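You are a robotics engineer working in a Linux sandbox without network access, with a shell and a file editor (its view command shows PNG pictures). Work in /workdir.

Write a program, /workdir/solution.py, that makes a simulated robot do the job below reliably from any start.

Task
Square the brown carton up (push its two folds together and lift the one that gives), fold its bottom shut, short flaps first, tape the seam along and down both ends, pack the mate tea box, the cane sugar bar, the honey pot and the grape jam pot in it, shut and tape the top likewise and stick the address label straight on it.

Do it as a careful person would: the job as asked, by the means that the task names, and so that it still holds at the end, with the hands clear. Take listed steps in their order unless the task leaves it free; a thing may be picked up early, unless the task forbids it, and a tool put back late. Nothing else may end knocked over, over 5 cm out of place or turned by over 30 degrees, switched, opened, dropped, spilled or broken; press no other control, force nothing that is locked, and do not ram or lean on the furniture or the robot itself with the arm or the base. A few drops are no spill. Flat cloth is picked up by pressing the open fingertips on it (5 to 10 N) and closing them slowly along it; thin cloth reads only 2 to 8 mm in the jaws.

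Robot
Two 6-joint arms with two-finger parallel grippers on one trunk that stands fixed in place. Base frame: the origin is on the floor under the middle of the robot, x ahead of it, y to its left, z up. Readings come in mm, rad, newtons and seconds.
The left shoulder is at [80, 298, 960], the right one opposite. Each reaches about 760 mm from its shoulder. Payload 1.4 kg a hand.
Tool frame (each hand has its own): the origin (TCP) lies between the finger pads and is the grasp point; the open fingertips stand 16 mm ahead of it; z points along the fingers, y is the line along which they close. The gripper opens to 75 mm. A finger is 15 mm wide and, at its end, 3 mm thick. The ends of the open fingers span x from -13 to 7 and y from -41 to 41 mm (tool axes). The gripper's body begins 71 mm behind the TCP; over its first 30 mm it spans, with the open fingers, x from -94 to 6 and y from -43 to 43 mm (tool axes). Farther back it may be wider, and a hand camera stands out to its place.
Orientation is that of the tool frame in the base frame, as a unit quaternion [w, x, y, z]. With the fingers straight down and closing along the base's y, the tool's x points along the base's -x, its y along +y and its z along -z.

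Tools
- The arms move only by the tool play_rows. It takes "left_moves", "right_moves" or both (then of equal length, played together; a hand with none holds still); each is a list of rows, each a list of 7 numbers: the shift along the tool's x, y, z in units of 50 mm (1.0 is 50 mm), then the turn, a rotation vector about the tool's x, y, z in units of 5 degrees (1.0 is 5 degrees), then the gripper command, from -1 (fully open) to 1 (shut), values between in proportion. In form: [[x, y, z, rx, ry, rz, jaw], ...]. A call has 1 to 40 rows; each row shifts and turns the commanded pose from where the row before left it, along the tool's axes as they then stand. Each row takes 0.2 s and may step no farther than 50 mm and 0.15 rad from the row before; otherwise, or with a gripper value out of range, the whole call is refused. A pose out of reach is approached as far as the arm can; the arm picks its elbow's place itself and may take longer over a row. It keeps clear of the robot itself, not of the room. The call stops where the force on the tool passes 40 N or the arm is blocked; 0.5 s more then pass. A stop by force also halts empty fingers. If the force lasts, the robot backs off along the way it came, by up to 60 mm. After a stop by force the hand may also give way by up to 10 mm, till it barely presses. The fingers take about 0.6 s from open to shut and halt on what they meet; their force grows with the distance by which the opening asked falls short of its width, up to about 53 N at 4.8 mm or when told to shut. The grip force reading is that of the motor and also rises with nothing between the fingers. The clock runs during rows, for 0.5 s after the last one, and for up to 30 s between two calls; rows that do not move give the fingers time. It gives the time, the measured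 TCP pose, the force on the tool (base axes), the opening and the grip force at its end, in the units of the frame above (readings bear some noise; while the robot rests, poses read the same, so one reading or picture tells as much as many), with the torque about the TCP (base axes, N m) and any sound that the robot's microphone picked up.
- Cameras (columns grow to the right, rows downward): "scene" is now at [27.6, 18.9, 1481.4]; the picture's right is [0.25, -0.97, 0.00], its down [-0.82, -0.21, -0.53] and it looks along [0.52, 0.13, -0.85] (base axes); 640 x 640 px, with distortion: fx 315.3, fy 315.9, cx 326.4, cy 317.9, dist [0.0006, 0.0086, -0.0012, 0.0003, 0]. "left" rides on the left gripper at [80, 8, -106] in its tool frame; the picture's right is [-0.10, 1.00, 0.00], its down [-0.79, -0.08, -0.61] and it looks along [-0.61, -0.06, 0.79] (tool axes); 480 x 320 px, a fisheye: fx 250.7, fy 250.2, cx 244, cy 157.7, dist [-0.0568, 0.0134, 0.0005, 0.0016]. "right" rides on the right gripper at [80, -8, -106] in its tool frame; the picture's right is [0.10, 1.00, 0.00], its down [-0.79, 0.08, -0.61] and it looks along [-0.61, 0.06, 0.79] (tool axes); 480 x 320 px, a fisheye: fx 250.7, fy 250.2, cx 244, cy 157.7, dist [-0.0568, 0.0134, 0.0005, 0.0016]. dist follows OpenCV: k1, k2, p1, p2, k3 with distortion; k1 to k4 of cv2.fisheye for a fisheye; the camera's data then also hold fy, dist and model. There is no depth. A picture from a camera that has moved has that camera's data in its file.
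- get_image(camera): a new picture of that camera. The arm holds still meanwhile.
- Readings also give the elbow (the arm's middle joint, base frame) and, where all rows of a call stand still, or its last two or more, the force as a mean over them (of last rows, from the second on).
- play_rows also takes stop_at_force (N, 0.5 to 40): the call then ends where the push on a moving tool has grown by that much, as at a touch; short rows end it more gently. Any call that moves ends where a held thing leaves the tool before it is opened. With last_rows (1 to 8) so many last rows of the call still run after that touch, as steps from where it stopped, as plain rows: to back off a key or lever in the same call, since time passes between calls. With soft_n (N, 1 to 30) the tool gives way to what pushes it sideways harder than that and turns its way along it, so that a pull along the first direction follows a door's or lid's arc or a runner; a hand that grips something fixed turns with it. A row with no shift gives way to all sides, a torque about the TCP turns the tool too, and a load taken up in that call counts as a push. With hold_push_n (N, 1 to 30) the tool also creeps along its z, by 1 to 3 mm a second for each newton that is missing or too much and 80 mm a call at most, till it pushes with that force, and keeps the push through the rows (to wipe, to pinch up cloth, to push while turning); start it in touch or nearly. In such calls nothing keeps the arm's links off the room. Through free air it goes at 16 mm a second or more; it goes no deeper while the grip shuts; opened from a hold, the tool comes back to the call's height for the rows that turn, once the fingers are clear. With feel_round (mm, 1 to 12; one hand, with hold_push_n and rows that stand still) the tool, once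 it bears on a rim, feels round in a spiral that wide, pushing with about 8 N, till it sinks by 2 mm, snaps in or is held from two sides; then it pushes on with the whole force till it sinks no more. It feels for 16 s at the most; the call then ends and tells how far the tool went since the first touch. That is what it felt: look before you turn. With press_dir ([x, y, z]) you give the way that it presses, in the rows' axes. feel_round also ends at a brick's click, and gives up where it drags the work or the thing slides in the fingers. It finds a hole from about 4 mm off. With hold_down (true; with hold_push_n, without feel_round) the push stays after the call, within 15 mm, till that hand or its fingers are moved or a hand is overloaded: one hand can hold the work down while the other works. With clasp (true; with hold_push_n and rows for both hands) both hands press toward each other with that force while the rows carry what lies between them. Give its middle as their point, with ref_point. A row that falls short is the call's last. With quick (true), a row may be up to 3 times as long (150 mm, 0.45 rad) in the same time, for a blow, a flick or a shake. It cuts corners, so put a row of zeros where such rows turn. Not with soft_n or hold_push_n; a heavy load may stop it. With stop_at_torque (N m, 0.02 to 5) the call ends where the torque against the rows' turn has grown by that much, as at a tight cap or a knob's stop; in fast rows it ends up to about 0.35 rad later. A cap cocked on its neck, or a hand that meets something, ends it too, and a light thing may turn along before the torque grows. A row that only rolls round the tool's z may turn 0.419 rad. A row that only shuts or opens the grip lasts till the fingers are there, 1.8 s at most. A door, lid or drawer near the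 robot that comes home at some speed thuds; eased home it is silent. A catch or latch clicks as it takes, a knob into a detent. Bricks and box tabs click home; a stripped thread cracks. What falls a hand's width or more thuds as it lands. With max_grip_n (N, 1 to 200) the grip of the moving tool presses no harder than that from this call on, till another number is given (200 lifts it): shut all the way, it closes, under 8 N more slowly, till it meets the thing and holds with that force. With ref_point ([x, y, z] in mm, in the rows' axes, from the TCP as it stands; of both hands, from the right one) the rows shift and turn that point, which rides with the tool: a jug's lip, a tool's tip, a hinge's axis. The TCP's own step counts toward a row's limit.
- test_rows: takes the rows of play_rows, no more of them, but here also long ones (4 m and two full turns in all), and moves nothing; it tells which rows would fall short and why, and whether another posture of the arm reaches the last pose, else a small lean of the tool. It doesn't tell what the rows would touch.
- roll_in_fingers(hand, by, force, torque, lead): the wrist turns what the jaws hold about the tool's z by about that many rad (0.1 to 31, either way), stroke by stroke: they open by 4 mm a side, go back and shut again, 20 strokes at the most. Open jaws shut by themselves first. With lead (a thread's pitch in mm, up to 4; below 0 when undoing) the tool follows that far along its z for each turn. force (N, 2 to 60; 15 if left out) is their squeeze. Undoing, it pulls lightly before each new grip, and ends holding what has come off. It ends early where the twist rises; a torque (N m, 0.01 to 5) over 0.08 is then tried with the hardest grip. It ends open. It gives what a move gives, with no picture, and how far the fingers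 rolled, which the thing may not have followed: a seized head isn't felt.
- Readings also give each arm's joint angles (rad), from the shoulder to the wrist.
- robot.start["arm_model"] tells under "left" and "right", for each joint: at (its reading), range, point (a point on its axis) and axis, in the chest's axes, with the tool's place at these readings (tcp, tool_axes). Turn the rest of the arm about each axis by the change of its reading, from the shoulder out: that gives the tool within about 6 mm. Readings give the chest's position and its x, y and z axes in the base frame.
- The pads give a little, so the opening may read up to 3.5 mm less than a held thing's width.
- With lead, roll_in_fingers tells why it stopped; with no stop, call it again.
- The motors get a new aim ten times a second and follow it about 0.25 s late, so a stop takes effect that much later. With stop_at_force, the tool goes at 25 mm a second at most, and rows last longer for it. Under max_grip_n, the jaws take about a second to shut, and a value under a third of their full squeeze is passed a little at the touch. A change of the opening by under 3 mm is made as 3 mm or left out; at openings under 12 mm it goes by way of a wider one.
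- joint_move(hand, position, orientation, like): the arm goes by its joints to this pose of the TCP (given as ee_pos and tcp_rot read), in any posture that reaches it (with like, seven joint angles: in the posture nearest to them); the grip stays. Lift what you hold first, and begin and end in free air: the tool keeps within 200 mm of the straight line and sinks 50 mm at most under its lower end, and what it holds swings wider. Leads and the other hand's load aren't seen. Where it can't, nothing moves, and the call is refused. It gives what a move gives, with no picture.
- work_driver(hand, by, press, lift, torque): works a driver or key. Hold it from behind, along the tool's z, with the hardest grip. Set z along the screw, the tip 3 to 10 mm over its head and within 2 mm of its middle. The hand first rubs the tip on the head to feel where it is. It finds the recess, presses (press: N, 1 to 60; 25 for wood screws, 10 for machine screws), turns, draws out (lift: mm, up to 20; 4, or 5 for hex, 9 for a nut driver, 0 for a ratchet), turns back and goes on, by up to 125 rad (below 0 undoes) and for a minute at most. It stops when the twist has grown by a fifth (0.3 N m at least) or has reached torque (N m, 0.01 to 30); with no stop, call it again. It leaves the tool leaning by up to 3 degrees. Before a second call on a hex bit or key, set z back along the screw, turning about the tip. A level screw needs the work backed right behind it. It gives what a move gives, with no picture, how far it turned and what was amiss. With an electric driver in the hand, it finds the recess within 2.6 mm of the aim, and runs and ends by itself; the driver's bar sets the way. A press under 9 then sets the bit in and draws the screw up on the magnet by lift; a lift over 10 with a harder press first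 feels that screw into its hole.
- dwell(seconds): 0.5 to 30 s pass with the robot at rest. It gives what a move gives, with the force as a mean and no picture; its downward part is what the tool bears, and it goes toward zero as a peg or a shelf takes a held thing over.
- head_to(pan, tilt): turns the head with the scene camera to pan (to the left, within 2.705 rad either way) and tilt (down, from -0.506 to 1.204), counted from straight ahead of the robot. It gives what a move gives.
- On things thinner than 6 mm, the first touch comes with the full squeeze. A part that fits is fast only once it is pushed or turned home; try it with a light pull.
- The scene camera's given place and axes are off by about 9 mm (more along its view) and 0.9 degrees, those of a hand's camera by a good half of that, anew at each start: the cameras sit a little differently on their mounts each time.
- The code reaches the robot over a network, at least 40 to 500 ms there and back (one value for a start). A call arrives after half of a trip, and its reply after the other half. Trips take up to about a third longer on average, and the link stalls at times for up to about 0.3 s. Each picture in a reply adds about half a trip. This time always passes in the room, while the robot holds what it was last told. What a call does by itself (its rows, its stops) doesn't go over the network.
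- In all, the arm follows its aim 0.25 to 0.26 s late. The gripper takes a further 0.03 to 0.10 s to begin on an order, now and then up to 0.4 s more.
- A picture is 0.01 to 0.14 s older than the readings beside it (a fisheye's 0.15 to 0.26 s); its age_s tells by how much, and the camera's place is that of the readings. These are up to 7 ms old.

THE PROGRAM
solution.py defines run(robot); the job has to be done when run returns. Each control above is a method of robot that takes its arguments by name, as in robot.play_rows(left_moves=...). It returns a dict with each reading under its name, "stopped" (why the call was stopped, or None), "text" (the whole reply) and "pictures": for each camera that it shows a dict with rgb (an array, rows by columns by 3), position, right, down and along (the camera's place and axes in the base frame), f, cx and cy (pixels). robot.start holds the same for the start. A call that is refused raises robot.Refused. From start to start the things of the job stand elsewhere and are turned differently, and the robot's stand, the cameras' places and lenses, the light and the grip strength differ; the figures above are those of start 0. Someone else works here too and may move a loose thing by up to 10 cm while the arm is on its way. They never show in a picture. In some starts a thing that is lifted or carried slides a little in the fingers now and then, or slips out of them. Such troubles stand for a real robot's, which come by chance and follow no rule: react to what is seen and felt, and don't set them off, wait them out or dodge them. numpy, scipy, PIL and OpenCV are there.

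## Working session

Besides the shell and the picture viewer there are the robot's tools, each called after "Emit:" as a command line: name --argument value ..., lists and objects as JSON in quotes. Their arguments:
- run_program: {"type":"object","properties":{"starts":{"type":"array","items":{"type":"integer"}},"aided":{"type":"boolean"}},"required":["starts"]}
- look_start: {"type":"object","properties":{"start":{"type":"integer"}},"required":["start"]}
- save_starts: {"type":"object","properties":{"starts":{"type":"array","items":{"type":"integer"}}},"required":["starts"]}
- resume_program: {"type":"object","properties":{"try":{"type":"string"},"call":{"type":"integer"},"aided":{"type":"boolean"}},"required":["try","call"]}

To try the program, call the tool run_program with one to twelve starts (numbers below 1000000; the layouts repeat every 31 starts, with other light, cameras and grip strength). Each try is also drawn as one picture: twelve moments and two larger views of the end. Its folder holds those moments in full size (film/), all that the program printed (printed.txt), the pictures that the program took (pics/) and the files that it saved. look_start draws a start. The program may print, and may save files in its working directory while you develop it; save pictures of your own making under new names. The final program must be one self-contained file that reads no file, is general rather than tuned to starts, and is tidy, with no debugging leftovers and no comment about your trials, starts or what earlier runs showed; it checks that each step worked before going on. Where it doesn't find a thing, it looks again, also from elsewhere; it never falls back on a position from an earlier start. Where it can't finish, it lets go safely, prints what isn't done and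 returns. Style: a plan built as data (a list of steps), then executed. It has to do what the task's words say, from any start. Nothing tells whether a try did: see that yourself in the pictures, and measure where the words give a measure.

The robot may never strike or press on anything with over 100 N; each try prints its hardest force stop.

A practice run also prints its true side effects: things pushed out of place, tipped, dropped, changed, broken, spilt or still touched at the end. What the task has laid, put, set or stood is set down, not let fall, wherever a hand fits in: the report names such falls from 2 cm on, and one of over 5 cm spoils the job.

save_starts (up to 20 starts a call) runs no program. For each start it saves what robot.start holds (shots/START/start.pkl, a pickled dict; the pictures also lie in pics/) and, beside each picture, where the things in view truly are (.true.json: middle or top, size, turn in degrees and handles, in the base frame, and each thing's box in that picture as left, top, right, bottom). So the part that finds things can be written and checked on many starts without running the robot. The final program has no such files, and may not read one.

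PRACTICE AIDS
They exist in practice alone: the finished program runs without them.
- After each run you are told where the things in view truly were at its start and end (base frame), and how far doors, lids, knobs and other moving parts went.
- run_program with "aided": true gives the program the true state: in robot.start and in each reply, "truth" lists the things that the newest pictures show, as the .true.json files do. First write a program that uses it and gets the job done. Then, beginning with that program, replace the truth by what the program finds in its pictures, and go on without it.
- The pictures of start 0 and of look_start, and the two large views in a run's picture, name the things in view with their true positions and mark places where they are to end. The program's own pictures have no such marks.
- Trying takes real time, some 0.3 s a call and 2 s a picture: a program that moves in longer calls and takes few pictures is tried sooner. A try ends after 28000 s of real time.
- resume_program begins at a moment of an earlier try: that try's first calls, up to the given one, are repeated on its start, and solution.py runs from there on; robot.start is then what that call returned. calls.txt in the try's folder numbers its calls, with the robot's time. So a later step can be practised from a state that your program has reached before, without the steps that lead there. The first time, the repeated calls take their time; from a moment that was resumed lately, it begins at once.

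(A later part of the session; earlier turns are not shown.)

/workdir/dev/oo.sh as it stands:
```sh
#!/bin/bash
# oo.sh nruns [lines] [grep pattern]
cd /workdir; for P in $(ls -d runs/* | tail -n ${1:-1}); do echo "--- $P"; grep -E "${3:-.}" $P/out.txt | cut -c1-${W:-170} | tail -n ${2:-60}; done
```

```bash
cd /workdir; W=200 dev/oo.sh 4 45
```

```text
--- runs/060_start12
found flat 0.36 tea 0.83 sugar 0.79 honey 0.69 jam 0.72 label 0.78 gun 0.48 leaflet 0.15
calibrated 0.4294703870028031
found flat 0.46 tea 0.90 sugar 0.91 honey 0.74 jam 0.73 label 0.93 gun 0.55 leaflet 0.72
== #31 survey done t=69 cpu 7
err te[ 22 -29  -4] su[ 38 -32  -3] ho[-10 -27   0] ja[-12 -41   0] la[ 29 -40  -3] gu[ -7 -42  -2]
ERR [  2 -37  -3] -3 0 [0 0 0 0] [846.9 -93.   -0.2]
[  2.4  -4.7  17.7   0.1  -0.1  -4.1   0.7  -4.2 -10.7  -0.2   0.3   0.1   1.3  -0.4  -0.8   0.1  -0.4  -0.1  -4.7   0.8  -1.7  -5.1   1.3  -0.2  -4.    0.2   0.6   2.9
  -0.3  -3.3]
--- runs/060_start13
found flat 0.70 tea 0.87 sugar 0.86 honey 0.84 jam 0.86 label 0.80 gun 0.58 leaflet 0.47
calibrated 0.4094931956862319
found flat 0.82 tea 0.88 sugar 0.76 honey 0.80 jam 0.90 label 0.72 gun 0.62 leaflet 0.82
== #31 survey done t=69 cpu 4
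err te[ 21 -23  -3] su[ 15 -25   0] ho[-18 -24   0] ja[-20 -28   0] la[  7 -24  -3] gu[-16 -27  -2]
ERR [ -9 -28   7] -3 0 [0 0 0 0] [789.4  14.  -17.2]
[ -4.7 -10.6  14.3  -0.2   0.7  -3.5  -6.   -1.7   9.7   0.3  -0.4  -0.   -5.   -0.1  -3.2  -0.3   0.3  -0.   -2.1   0.5  -1.1  -2.2  -3.4  -1.4  -3.3  -0.3   1.3   3.3
  -0.8  -0.8]
--- runs/060_start18
found flat 0.57 tea 0.68 sugar 0.91 honey 0.94 jam 0.73 label 0.83 gun 0.61 leaflet 0.15
calibrated 0.39090839255703524
found flat 0.67 tea 0.59 sugar 0.78 honey 0.91 jam 0.78 label 0.73 gun 0.61 leaflet 0.16
== #31 survey done t=62 cpu 6
err te[0 9 3] su[ 1 14  0] ho[-3  2  0] ja[-7  4  0] la[   0    6 -179] gu[3 5 0]
ERR [-3  5  7] 1 0 [0 0 0 0] [668.9  18.1 -16. ]
[-6.9 -0.7 16.   0.4  0.9  0.6 -8.2 -4.1  0.6  0.1 -0.4  0.1 -1.5  5.7 -3.1 -0.3  0.1  0.1 -0.2  1.3 -1.8  2.1  1.6  1.  -0.1 -0.5  1.4 -0.9  0.1  5.6]
--- runs/060_start8
found flat 0.66 tea 0.75 sugar 0.88 honey 0.89 jam 0.80 label 0.93 gun 0.45 leaflet 0.31
calibrated 0.46273408268886745
found flat 0.67 tea 0.65 sugar 0.87 honey 0.94 jam 0.80 label 0.93 gun 0.46 leaflet 0.69
== #31 survey done t=62 cpu 8
err te[-4 -8  0] su[ -1 -10  -3] ho[-22 -14   0] ja[-23 -17   0] la[ -2 -14 178] gu[-17 -16  -3]
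ERR [-15 -16  -2] -0 0 [0 0 0 0] [ 809.6 -215.9   -2.1]
[ 1.  -4.1 11.  -0.5  0.7 -2.   2.5  0.8  3.1 -0.2 -0.2  0.1 -5.9 -0.3 -1.  -0.   0.   0.1 -1.9  0.4 -0.4  0.1  0.5  3.6 -2.   0.3  0.9  2.3 -0.4  1.5]
```

```bash
cd /workdir; wc -l src/*.py dev/*.py; cat src/10_geometry.py src/15_camera.py
```

```text
   122 src/10_geometry.py
    44 src/15_camera.py
   190 src/20_arm.py
   187 src/30_motion.py
   103 src/40_things.py
   275 src/50_vision.py
    71 src/55_eyes.py
   211 src/60_plans.py
    54 src/62_gun_plans.py
   187 src/70_job.py
    18 dev/_m.py
     1 dev/_r.py
     2 dev/all.py
    33 dev/base0.py
   137 dev/bot.py
    15 dev/ex1.py
    41 dev/ex_fold.py
    58 dev/ex_gun.py
    42 dev/ex_long.py
    40 dev/ex_turn.py
    22 dev/fake.py
   111 dev/harness.py
    77 dev/kin.py
    21 dev/kin0.py
    23 dev/lay.py
    28 dev/lib.py
    13 dev/mont.py
     7 dev/res.py
    15 dev/s1.py
    23 dev/show.py
    18 dev/stiff.py
    29 dev/t1.py
    17 dev/t2.py
    13 dev/t3.py
    25 dev/tr.py
    49 dev/vis.py
  2322 total
import copy

import cv2
import numpy as np
from scipy.sparse.csgraph import dijkstra
from scipy.spatial.transform import Rotation

# ---------------------------------------------------------------- geometry
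# Lengths are in mm and forces in N. Joint angles are in rad, all other angles in degrees.

DEG = np.pi / 180
X, Y, Z = np.eye(3)


def vec(*parts):
    return np.array(parts, float)


def unit(v):
    v = np.asarray(v, float)
    return v / np.linalg.norm(v, axis=-1, keepdims=True)


def norm(v):
    return np.linalg.norm(v, axis=-1)


def wrap(angle, period=360):
    return (angle + period / 2) % period - period / 2


def heading(angle):
    return rot_z(angle)[..., 0]


def bearing(v):
    return np.arctan2(v[1], v[0]) / DEG


def spin(axis, angle):
    """Rotation matrices about the x, y or z axis (0, 1, 2), for one angle or an array of them."""
    angle = np.asarray(angle, float) * DEG
    i, j = (axis + 1) % 3, (axis + 2) % 3
    m = np.zeros(angle.shape + (3, 3))
    m[..., axis, axis] = 1
    m[..., i, i] = m[..., j, j] = np.cos(angle)
    m[..., j, i] = np.sin(angle)
    m[..., i, j] = -np.sin(angle)
    return m


def rot_x(angle):
    return spin(0, angle)


def rot_y(angle):
    return spin(1, angle)


def rot_z(angle):
    return spin(2, angle)


def from_rotvec(w):
    return Rotation.from_rotvec(w).as_matrix()


def to_rotvec(m):
    return Rotation.from_matrix(m).as_rotvec()


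def grid(*ranges):
    """All combinations of the values, as one flat array for each range."""
    return [a.ravel() for a in np.meshgrid(*[np.asarray(r, float) for r in ranges], indexing="ij")]


def pointing(head, tilt=0, lean=0, roll=0):
    """Fingers down, tips swung toward the heading by tilt and to its left by lean, then rolled."""
    return rot_z(head) @ rot_x(lean) @ rot_y(180 - np.asarray(tilt)) @ rot_z(roll)


def outside(excess):
    return norm(np.maximum(excess, 0)) + np.minimum(excess.max(-1), 0)


class Box:
    """An obstacle. The first `work` spheres of a hand, counted from its fingertips, may touch it."""

    def __init__(self, centre, size, axes=np.eye(3), work=0):
        self.centre, self.half = np.asarray(centre, float), np.asarray(size, float) / 2
        self.axes, self.work = axes, work

    def distance(self, points):
        return outside(np.abs((points - self.centre) @ self.axes) - self.half)


class Can:
    """An upright cylinder as an obstacle."""

    work = 0

    def __init__(self, centre, radius, height):
        self.centre, self.half = centre, vec(radius, height / 2)

    def distance(self, points):
        off = points - self.centre
        return outside(np.stack([norm(off[..., :2]), np.abs(off[..., 2])], -1) - self.half)


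class Balls:
    """An obstacle made of spheres."""

    work = 0

    def __init__(self, centres, radii):
        self.centres, self.radii = centres, radii

    def distance(self, points):
        square = (points ** 2).sum(-1)[..., None] + (self.centres ** 2).sum(-1) - 2 * points @ self.centres.T
        return (np.sqrt(np.maximum(square, 0)) - self.radii).min(-1)


# ---------------------------------------------------------------- cameras


class View:
    """A picture with the place and the lens of its camera."""

    def __init__(self, picture):
        self.rgb, self.position = picture["rgb"], np.array(picture["position"], float)
        self.axes = np.column_stack([picture["right"], picture["down"], picture["along"]])
        self.focal, self.middle = vec(picture["f"], picture["fy"]), vec(picture["cx"], picture["cy"])
        self.lens, self.fisheye = list(picture["dist"]), picture.get("model") == "fisheye"

    def moved(self, change, about=None):
        """The view with its camera turned (a rotation vector in degrees) about a point, and then shifted."""
        other, turn = copy.copy(self), from_rotvec(change[3:] * DEG)
        about = self.position if about is None else about
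        other.position, other.axes = about + turn @ (self.position - about) + change[:3], turn @ self.axes
        return other

    def project(self, points):
        local, k = (points - self.position) @ self.axes, self.lens
        if self.fisheye:
            off = norm(local[..., :2]) + 1e-9
            angle = np.arctan2(off, local[..., 2])
            flat = local[..., :2] * (angle * np.polyval(k[3::-1] + [1], angle ** 2) / off)[..., None]
        else:
            flat = local[..., :2] / np.maximum(local[..., 2:], 1)
            square, both = (flat ** 2).sum(-1, keepdims=True), flat.prod(-1, keepdims=True)
            flat = (flat * np.polyval([k[4], k[1], k[0], 1], square) + 2 * both * vec(k[2], k[3])
                    + (square + 2 * flat ** 2) * vec(k[3], k[2]))
        return flat * self.focal + self.middle

    def rays(self, pixels):
        pixels = np.asarray(pixels, float)
        matrix = np.array([[self.focal[0], 0, self.middle[0]], [0, self.focal[1], self.middle[1]], [0, 0, 1]])
        undistort = cv2.fisheye.undistortPoints if self.fisheye else cv2.undistortPoints
        flat = undistort(pixels.reshape(-1, 1, 2), matrix, np.array(self.lens)).reshape(pixels.shape)
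        return unit(np.concatenate([flat, np.ones_like(flat[..., :1])], -1)) @ self.axes.T

    def at_height(self, pixels, height):
        rays = self.rays(pixels)
        return self.position + rays * ((height - self.position[2]) / rays[..., 2])[..., None]
```

```bash
cd /workdir; cat src/20_arm.py src/30_motion.py
```

```text
# ---------------------------------------------------------------- arm model

HANDS = ("left", "right")
SIDE = {"left": 1, "right": -1}
OTHER = {"left": "right", "right": "left"}
UPPER_ARM, FOREARM, FOREARM_BEND, WRIST_LINK = 264.0, np.hypot(245, 60), np.arctan2(60, 245), 74.0
WRIST_TO_TCP = vec(44, 0, 166.3)
JOINT_LOW = vec(-2.58, -1.535, 0.035, -1.535, -1.535, -2.059)
JOINT_HIGH = vec(2.58, 2.059, 3.054, 1.535, 1.535, 2.059)
STIFFNESS = vec(80, 80, 80, 10, 10, 10)
FRICTION = vec(0.5, 0.8, 0.8, 0.1, 0.08, 0.08)
TIP = vec(-3, 0, 16)
FULL_OPENING = 75.0
TRUNK = [Box((0, 0, 724), (332, 872, 296)), Box((0, 0, 1200), (70, 70, 700)),
         Balls(np.array([(46.0, -300, 953), (46, 300, 953)]), vec(85, 85))]

FINGER_BALLS = np.array([(x, y, z, r) for xs, y, z, r in (
    ((-9, 3), 2, 12, 3.5), ((-17, -8, 1), 4, -4, 6), ((-27, -15, -2), 7, -25, 9), ((-40, -22, -7), 13, -52, 14))
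    for x in xs], float)
PALM_BALLS = np.array([(x, y, -82, 14) for x in (-80, -55, -30, -8) for y in (-36, 0, 36)] + [
    (-44, 0, -110, 30), (-44, 0, -140, 30), (-44, 0, -170, 32), (10, 0, -130, 10), (45, 0, -125, 10),
    (90, 0, -116, 20)], float)
TIPS, FINGERS = 4, 2 * len(FINGER_BALLS)


def arm_base(hand):
    return vec(60, 300 * SIDE[hand], 960)


def links(hand, q):
    """Shoulder, elbow, wrist and wrist centre, and the frames after joints 1, 4, 5 and 6."""
    q = np.asarray(q, float) / DEG
    base = rot_z(q[..., 0])
    shoulder = arm_base(hand) + base @ vec(20, 0, 0)
    elbow = shoulder + base @ rot_y(q[..., 1]) @ vec(0, 0, UPPER_ARM)
    fore = base @ rot_y(q[..., 1] + q[..., 2] - 90)
    wrist = elbow + fore @ vec(245, 0, 60)
    pitched = fore @ rot_y(q[..., 3])
    centre = wrist + pitched @ vec(WRIST_LINK, 0, 0)
    yawed = pitched @ rot_z(q[..., 4])
    return (shoulder, elbow, wrist, centre), (base, pitched, yawed, yawed @ rot_x(q[..., 5]) @ rot_y(90))


def forward(hand, q):
    points, frames = links(hand, q)
    return points[3] + frames[3] @ WRIST_TO_TCP, frames[3]


def inverse(hand, point, axes, at=TIP):
    """Joint angles that bring the tool's point `at` to a pose, and their margin to the limits (degrees)."""
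    c = point - axes @ (WRIST_TO_TCP + at) - arm_base(hand)
    q0 = np.arctan2(c[..., 1], c[..., 0])
    m = rot_z(-q0 / DEG) @ axes @ rot_y(-90)
    q4 = np.arcsin(np.clip(m[..., 1, 0], -1, 1))
    pitch = np.arctan2(-m[..., 2, 0], m[..., 0, 0])
    rest = rot_z(-q4 / DEG) @ rot_y(-pitch / DEG) @ m
    q5 = np.arctan2(rest[..., 2, 1], rest[..., 1, 1])
    out = np.hypot(c[..., 0], c[..., 1]) - 20 - WRIST_LINK * np.cos(pitch)
    up = c[..., 2] + WRIST_LINK * np.sin(pitch)
    span = np.hypot(out, up)
    bend = np.arccos(np.clip((span ** 2 - UPPER_ARM ** 2 - FOREARM ** 2) / (2 * UPPER_ARM * FOREARM), -1, 1))
    q1 = np.arctan2(out, up) - np.arctan2(FOREARM * np.sin(bend), UPPER_ARM + FOREARM * np.cos(bend))
    q2 = bend + FOREARM_BEND
    q = np.stack([q0, q1, q2, pitch - q1 - q2 + np.pi / 2, q4, q5], -1)
    return q, np.minimum(joint_margin(q), (UPPER_ARM + FOREARM - 4 - span) * 0.6)


def nearest(hand, point, axes, at=TIP):
    """As inverse, but the attitude gives way where the wrist is at its limits."""
    for _ in range(8):
        q = within_reach(inverse(hand, point, axes, at)[0], 3)
        axes = forward(hand, q)[1]
    return q


def within_reach(q, margin=1):
    return np.clip(q, JOINT_LOW + (vec(0, 0, 23, 0, 0, 0) + margin) * DEG, JOINT_HIGH - margin * DEG)


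def backed(hand, q, by):
    point, axes = forward(hand, q)
    return nearest(hand, point + axes @ TIP + by, axes)


def touching(point, normal, axes):
    """Where the middle of the shut fingertips is when they touch a face at this point."""
    return point + normal * (np.abs(normal @ axes) @ vec(8, 2.5, 0))[..., None]


def joint_margin(q):
    return np.minimum(q - JOINT_LOW, JOINT_HIGH - q).min(-1) / DEG


def jacobian(hand, q, point):
    """Speed (m/rad) of a point that rides with the tool, above the tool's rate of turn."""
    (shoulder, elbow, wrist, centre), (base, pitched, yawed, _) = links(hand, q)
    origins = np.array([arm_base(hand), shoulder, elbow, wrist, centre, centre])
    axes = np.array([Z, base[:, 1], base[:, 1], base[:, 1], pitched[:, 2], yawed[:, 0]])
    return np.vstack([np.cross(axes, point - origins).T / 1000, axes.T])


def loaded(hand, q, force, at=TIP):
    """The joint command under which the soft arm stands at q and pushes with this force."""
    point, axes = forward(hand, q)
    return q + jacobian(hand, q, point + axes @ at)[:3].T @ force / STIFFNESS


def body(hand, q, opening, extra=None):
    """Centres and radii of spheres that fill the fingers, the hand, what it holds and the arm."""
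    fingers = np.repeat(FINGER_BALLS, 2, axis=0)
    fingers[:, 1] = (fingers[:, 1] + opening / 2) * np.tile([1, -1], len(FINGER_BALLS))
    tool = np.vstack([fingers, PALM_BALLS] + ([] if extra is None else [extra]))
    (shoulder, elbow, wrist, centre), (_, pitched, _, axes) = links(hand, q)
    riding = centre[..., None, :] + (tool[:, :3] + WRIST_TO_TCP) @ np.swapaxes(axes, -1, -2)
    arm = [centre + 45 * pitched[..., 2], centre + pitched @ vec(5, 0, 76), wrist + 25 * pitched[..., 2], wrist]
    arm += [wrist + (elbow - wrist) * t for t in (0.25, 0.5, 0.75, 1)]
    arm += [elbow + (shoulder - elbow) * t for t in (0.25, 0.5)]
    return np.concatenate([riding, np.stack(arm, -2)], -2), np.r_[tool[:, 3], 34, 34, 36, 38, 40, 42, 45, 50, 50, 50]


def clearance(hand, q, opening, obstacles, extra=None):
    centres, radii = body(hand, q, opening, extra)
    least = np.full(centres.shape[:-2], 200.0)
    for obstacle in obstacles:
        gap = obstacle.distance(centres) - radii
        least = np.minimum(least, gap[..., obstacle.work:].min(-1))
    for part in TRUNK:
        least = np.minimum(least, (part.distance(centres) - radii)[..., :-2].min(-1))
    return least


def strain(margin, gap, roomy=22):
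    """How poor a posture is: 0 with ample room, 1 with little, over 20 out of reach or in collision."""
    return (np.maximum(0, 1 - margin / 14) ** 2 * 2 + 40 * (margin < 2.5) + 10 * np.maximum(0, -margin)
            + np.maximum(0, 1 - gap / roomy) ** 2 * 3 + 20 * (gap < 0))


class Path:
    """The easiest joint path through stations of (points, attitudes to choose from, obstacles, dislike).

    A rigid path makes the same choice at every station. Its strain is that of its worst posture."""

    def __init__(self, hand, stations, opening=0, at=TIP, extra=None, stride=35, roomy=22, rigid=False):
        self.hand, self.opening, self.extra = hand, opening, extra
        solved = [inverse(hand, point, axes.reshape(-1, 3, 3), at) for point, axes, _, _ in stations]
        least = np.min([margin for _, margin in solved], axis=0) if rigid else None
        layers = []
        for (q, margin), (_, _, obstacles, dislike) in zip(solved, stations):
            reach = least if rigid else margin
            keep = np.flatnonzero(reach >= min(2.5, reach.max()))
            cost = strain(margin[keep], clearance(hand, q[keep], opening, obstacles, extra), roomy)
            layers.append((q[keep], keep, cost, cost + (dislike + np.zeros(len(q)))[keep]))
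        total, back = layers[0][3], []
        for (before, *_), (q, _, _, cost) in zip(layers, layers[1:]):
            if rigid:
                back.append(np.arange(len(q)))
                total = total + cost + 30 * (np.abs(q - before).max(-1) > stride * DEG)
            else:
                jump = np.abs(q[:, None] - before[None]).max(-1) / DEG / stride
                through = total + jump ** 2 + 30 * (jump > 1)
                back.append(through.argmin(1))
                total = through.min(1) + cost
        picks = [int(total.argmin())]
        for step in back[::-1]:
            picks.insert(0, step[picks[0]])
        self.q = np.array([layer[0][i] for layer, i in zip(layers, picks)])
        self.picks = [int(layer[1][i]) for layer, i in zip(layers, picks)]
        self.cost = total.min() / len(layers)
        self.strain = max(layer[2][i] for layer, i in zip(layers, picks))
        self.strain += 30 * (np.abs(np.diff(self.q, axis=0)) > stride * DEG).any()

    def balls(self, index):
        centres, radii = body(self.hand, self.q[index], self.opening, self.extra)
        return Balls(centres, radii + 6)


def pair_paths(stations, **options):
    """Paths for both hands through their stations that also keep the arms apart."""
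    def beside(hand, other):
        return Path(hand, [(point, axes, obstacles + [other.balls(i)], dislike) for i, (point, axes, obstacles, dislike)
                           in enumerate(stations[hand])], **options)

    pairs = []
    for first in HANDS:
        second = beside(OTHER[first], Path(first, stations[first], **options))
        pairs.append({first: beside(first, second), OTHER[first]: second})
        pairs[-1][OTHER[first]] = beside(OTHER[first], pairs[-1][first])
    return min(pairs, key=lambda pair: sum(path.strain + path.cost for path in pair.values()))


# ---------------------------------------------------------------- motion


class Trouble(Exception):
    """A step did not work."""


class Arms:
    """Moves the two arms along joint paths and keeps track of what they were last told.

    The true joint angles differ from those read and commanded by `offset`."""

    def __init__(self, robot):
        self.robot, self.reply = robot, robot.start
        self.offset = {hand: np.zeros(6) for hand in HANDS}
        self.aim = {hand: self.read(hand) for hand in HANDS}
        self.asked = {hand: min(self.opening(hand), FULL_OPENING) for hand in HANDS}
        self.load = {hand: None for hand in HANDS}
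        self.adrift = {hand: False for hand in HANDS}

    def call(self, name, **arguments):
        reply = getattr(self.robot, name)(**arguments)
        if "left_ee_pos" in reply:
            self.reply = reply
        return reply

    def read(self, hand):
        w, x, y, z = self.reply[hand + "_tcp_rot"]
        return np.array(self.reply[hand + "_ee_pos"], float), Rotation.from_quat([x, y, z, w]).as_matrix()

    def pose(self, hand):
        return forward(hand, self.joints(hand))

    def tip(self, hand, at=TIP):
        point, axes = self.pose(hand)
        return point + axes @ at

    def opening(self, hand):
        return self.reply[hand + "_gripper_width"]

    def joints(self, hand):
        return inverse(hand, *self.read(hand), at=0)[0] + self.offset[hand]

    def aimed(self, hand):
        return inverse(hand, *self.aim[hand], at=0)[0] + self.offset[hand]

    def balls(self, hand, q=None):
        q = self.joints(hand) if q is None else q
        return Balls(*body(hand, q, self.opening(hand), self.extra(hand)))

    def extra(self, hand):
        return self.load[hand] and self.load[hand].balls

    def bearing_load(self, hand, q):
        load = self.load[hand]
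        return q if load is None else loaded(hand, q, Z * load.weight, load.centre)

    def push(self, hand, at=TIP):
        """The force that the tool puts on its work, from how far the soft joints lag their aim."""
        q = self.joints(hand)
        torque = STIFFNESS * (self.aimed(hand) - self.bearing_load(hand, q))
        lever = jacobian(hand, q, self.tip(hand, at))[:3].T
        return np.linalg.lstsq(lever / FRICTION[:, None], torque / FRICTION, rcond=None)[0]

    def play(self, paths, pace=30, **options):
        """Plays joint paths of equal length, at most `pace` mm a row."""
        paths = {hand: np.vstack([self.aimed(hand) - self.offset[hand]] + [
            within_reach(self.bearing_load(hand, q) - self.offset[hand]) for q in np.atleast_2d(path)])
            for hand, path in paths.items()}
        counts = np.max([rows_needed(hand, path, pace) for hand, path in paths.items()], axis=0)
        poses = {hand: list(zip(*forward(hand, np.vstack([np.linspace(a, b, n + 1)[1:] for a, b, n in
                                                          zip(path, path[1:], counts)]))))
                 for hand, path in paths.items()}
        for first in range(0, counts.sum(), 40):
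            part = {hand: poses[hand][first:first + 40] for hand in poses}
            reply = self.call("play_rows", **{hand + "_moves": self.rows(hand, part[hand]) for hand in part}, **options)
            short = any(hand + " hand out of reach, approached as far as the arm can" in reply for hand in part)
            if reply["stopped"] or short:
                for hand in part:
                    self.aim[hand] = self.read(hand)
                    self.adrift[hand] |= short and not reply["stopped"]
                raise Trouble("an arm was stopped on its way")

    def anchor(self, hand):
        """After rows that fell short the robot's aim is unknown; a joint move in free air sets it anew."""
        self.aim[hand], self.adrift[hand] = self.read(hand), False
        self.call("joint_move", hand=hand, position=list(self.reply[hand + "_ee_pos"]),
                  orientation=list(self.reply[hand + "_tcp_rot"]), like=list(self.reply[hand + "_joint angles"]))

    def rows(self, hand, poses):
        rows = []
        for point, axes in poses:
            last_point, last_axes = self.aim[hand]
            rows.append([*(last_axes.T @ (point - last_point) / 50).tolist(),
                         *(to_rotvec(last_axes.T @ axes) / (5 * DEG)).tolist(),
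                         float(1 - 2 * self.asked[hand] / FULL_OPENING)])
            self.aim[hand] = (point, axes)
        return rows

    def grip(self, opening, *hands, **options):
        self.asked.update(dict.fromkeys(hands, opening))
        self.call("play_rows", **{hand + "_moves": self.rows(hand, [self.aim[hand]] * 4) for hand in hands}, **options)

    def relax(self, *hands):
        self.play({hand: self.joints(hand) for hand in hands}, pace=12)

    def shift(self, ways, pace=15):
        """Moves the fingertips of each hand straight from where they are."""
        parts = np.linspace(0, 1, int(max(map(norm, ways.values())) / 20) + 2)[1:]
        self.play({hand: [backed(hand, self.joints(hand), by * part) for part in parts] for hand, by in ways.items()}, pace)

    def travel(self, hand, goal, obstacles, opening=None, pace=45):
        """Takes one arm through free air to a posture, round the obstacles and the other arm."""
        if opening is not None:
            self.asked[hand] = opening
        if self.adrift[hand]:
            self.anchor(hand)
        obstacles = obstacles + [self.balls(OTHER[hand])]
        widest = max(self.asked[hand], self.opening(hand))
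        self.play({hand: route(hand, self.joints(hand), goal, widest, obstacles, self.extra(hand))}, pace)

    def park(self, hand, obstacles):
        if np.abs(self.aimed(hand) - parked(hand)).max() > 0.1:
            self.travel(hand, parked(hand), obstacles)

    def begin(self, starts, obstacles, opening=None):
        """Brings the hands to these postures; an arm that is in the way, or has no posture, is parked first."""
        def room(hand):
            return clearance(hand, starts[hand], FULL_OPENING, [self.balls(OTHER[hand])], self.extra(hand))

        hands = sorted(starts, key=room, reverse=True)
        if len(hands) == 1 or room(hands[0]) < 30:
            self.park(OTHER[hands[0]], obstacles)
        for hand in hands:
            self.travel(hand, starts[hand], obstacles, opening)


def rows_needed(hand, path, pace):
    points, axes = forward(hand, np.linspace(path[:-1], path[1:], 9))
    shift = 8 * norm(np.diff(points, axis=0)).max(0)
    turn = 8 * norm(np.diff(axes, axis=0).reshape(8, -1, 9)).max(0) / np.sqrt(2)
    sweep = np.abs(np.diff(path, axis=0)).max(1)
    return np.ceil(np.maximum(shift / pace, np.maximum(turn, sweep) / min(0.12, pace * 0.004)) + 1e-6).astype(int)


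def parked(hand):
    return inverse(hand, vec(260, 440 * SIDE[hand], 1030), pointing(35 * SIDE[hand], 15))[0]


def route(hand, start, goal, opening, obstacles, extra):
    """The cheapest chain of straight joint moves; the links between candidates are checked only when needed."""
    nodes = [start, goal]
    for end in (start, goal):
        point, axes = forward(hand, end)
        inward = unit((arm_base(hand) - point) * vec(1, 1, 0))
        for away in (Z, -axes[:, 2], unit(Z + inward), unit(Z - axes[:, 2])):
            for far in (60, 130, 220):
                nodes.append(within_reach(inverse(hand, point + away * far, axes, at=0)[0]))
    random = np.random.default_rng(0)
    between = start + (goal - start) * random.uniform(0, 1, (60, 1))
    nodes += list(within_reach(between + random.normal(vec(0, -0.5, 0, 0, 0, 0), 0.4, (60, 6))))
    nodes = np.array(nodes)
    gaps = clearance(hand, nodes, opening, obstacles, extra)
    usable = gaps > 15
    usable[:2] = True
    nodes, ends = nodes[usable], gaps[:2]
    length = norm((nodes[:, None] - nodes[None]) * vec(450, 450, 350, 200, 200, 120))
    cost, known = length + 30, np.eye(len(nodes), dtype=bool)
    for _ in range(300):
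        before = dijkstra(cost, indices=0, return_predecessors=True)[1]
        chain = [1]
        while chain[0]:
            chain.insert(0, before[chain[0]])
        fresh = [(a, b) for a, b in zip(chain, chain[1:]) if not known[a, b]]
        if not fresh:
            break
        for a, b in fresh:
            q = np.linspace(nodes[a], nodes[b], int(length[a, b] / 16) + 3)
            wanted = np.full(len(q), 30.0)
            for end, gap in zip((start, goal), ends):
                wanted = np.minimum(wanted, gap - 1 + 0.15 * norm(forward(hand, q)[0] - forward(hand, end)[0]))
            lack = np.maximum(0, wanted - clearance(hand, q, opening, obstacles, extra))
            cost[a, b] = cost[b, a] = length[a, b] + 30 + lack.max() ** 2 * 4 + lack.sum() * 3
            known[a, b] = known[b, a] = True
    return nodes[chain[1:]]
```

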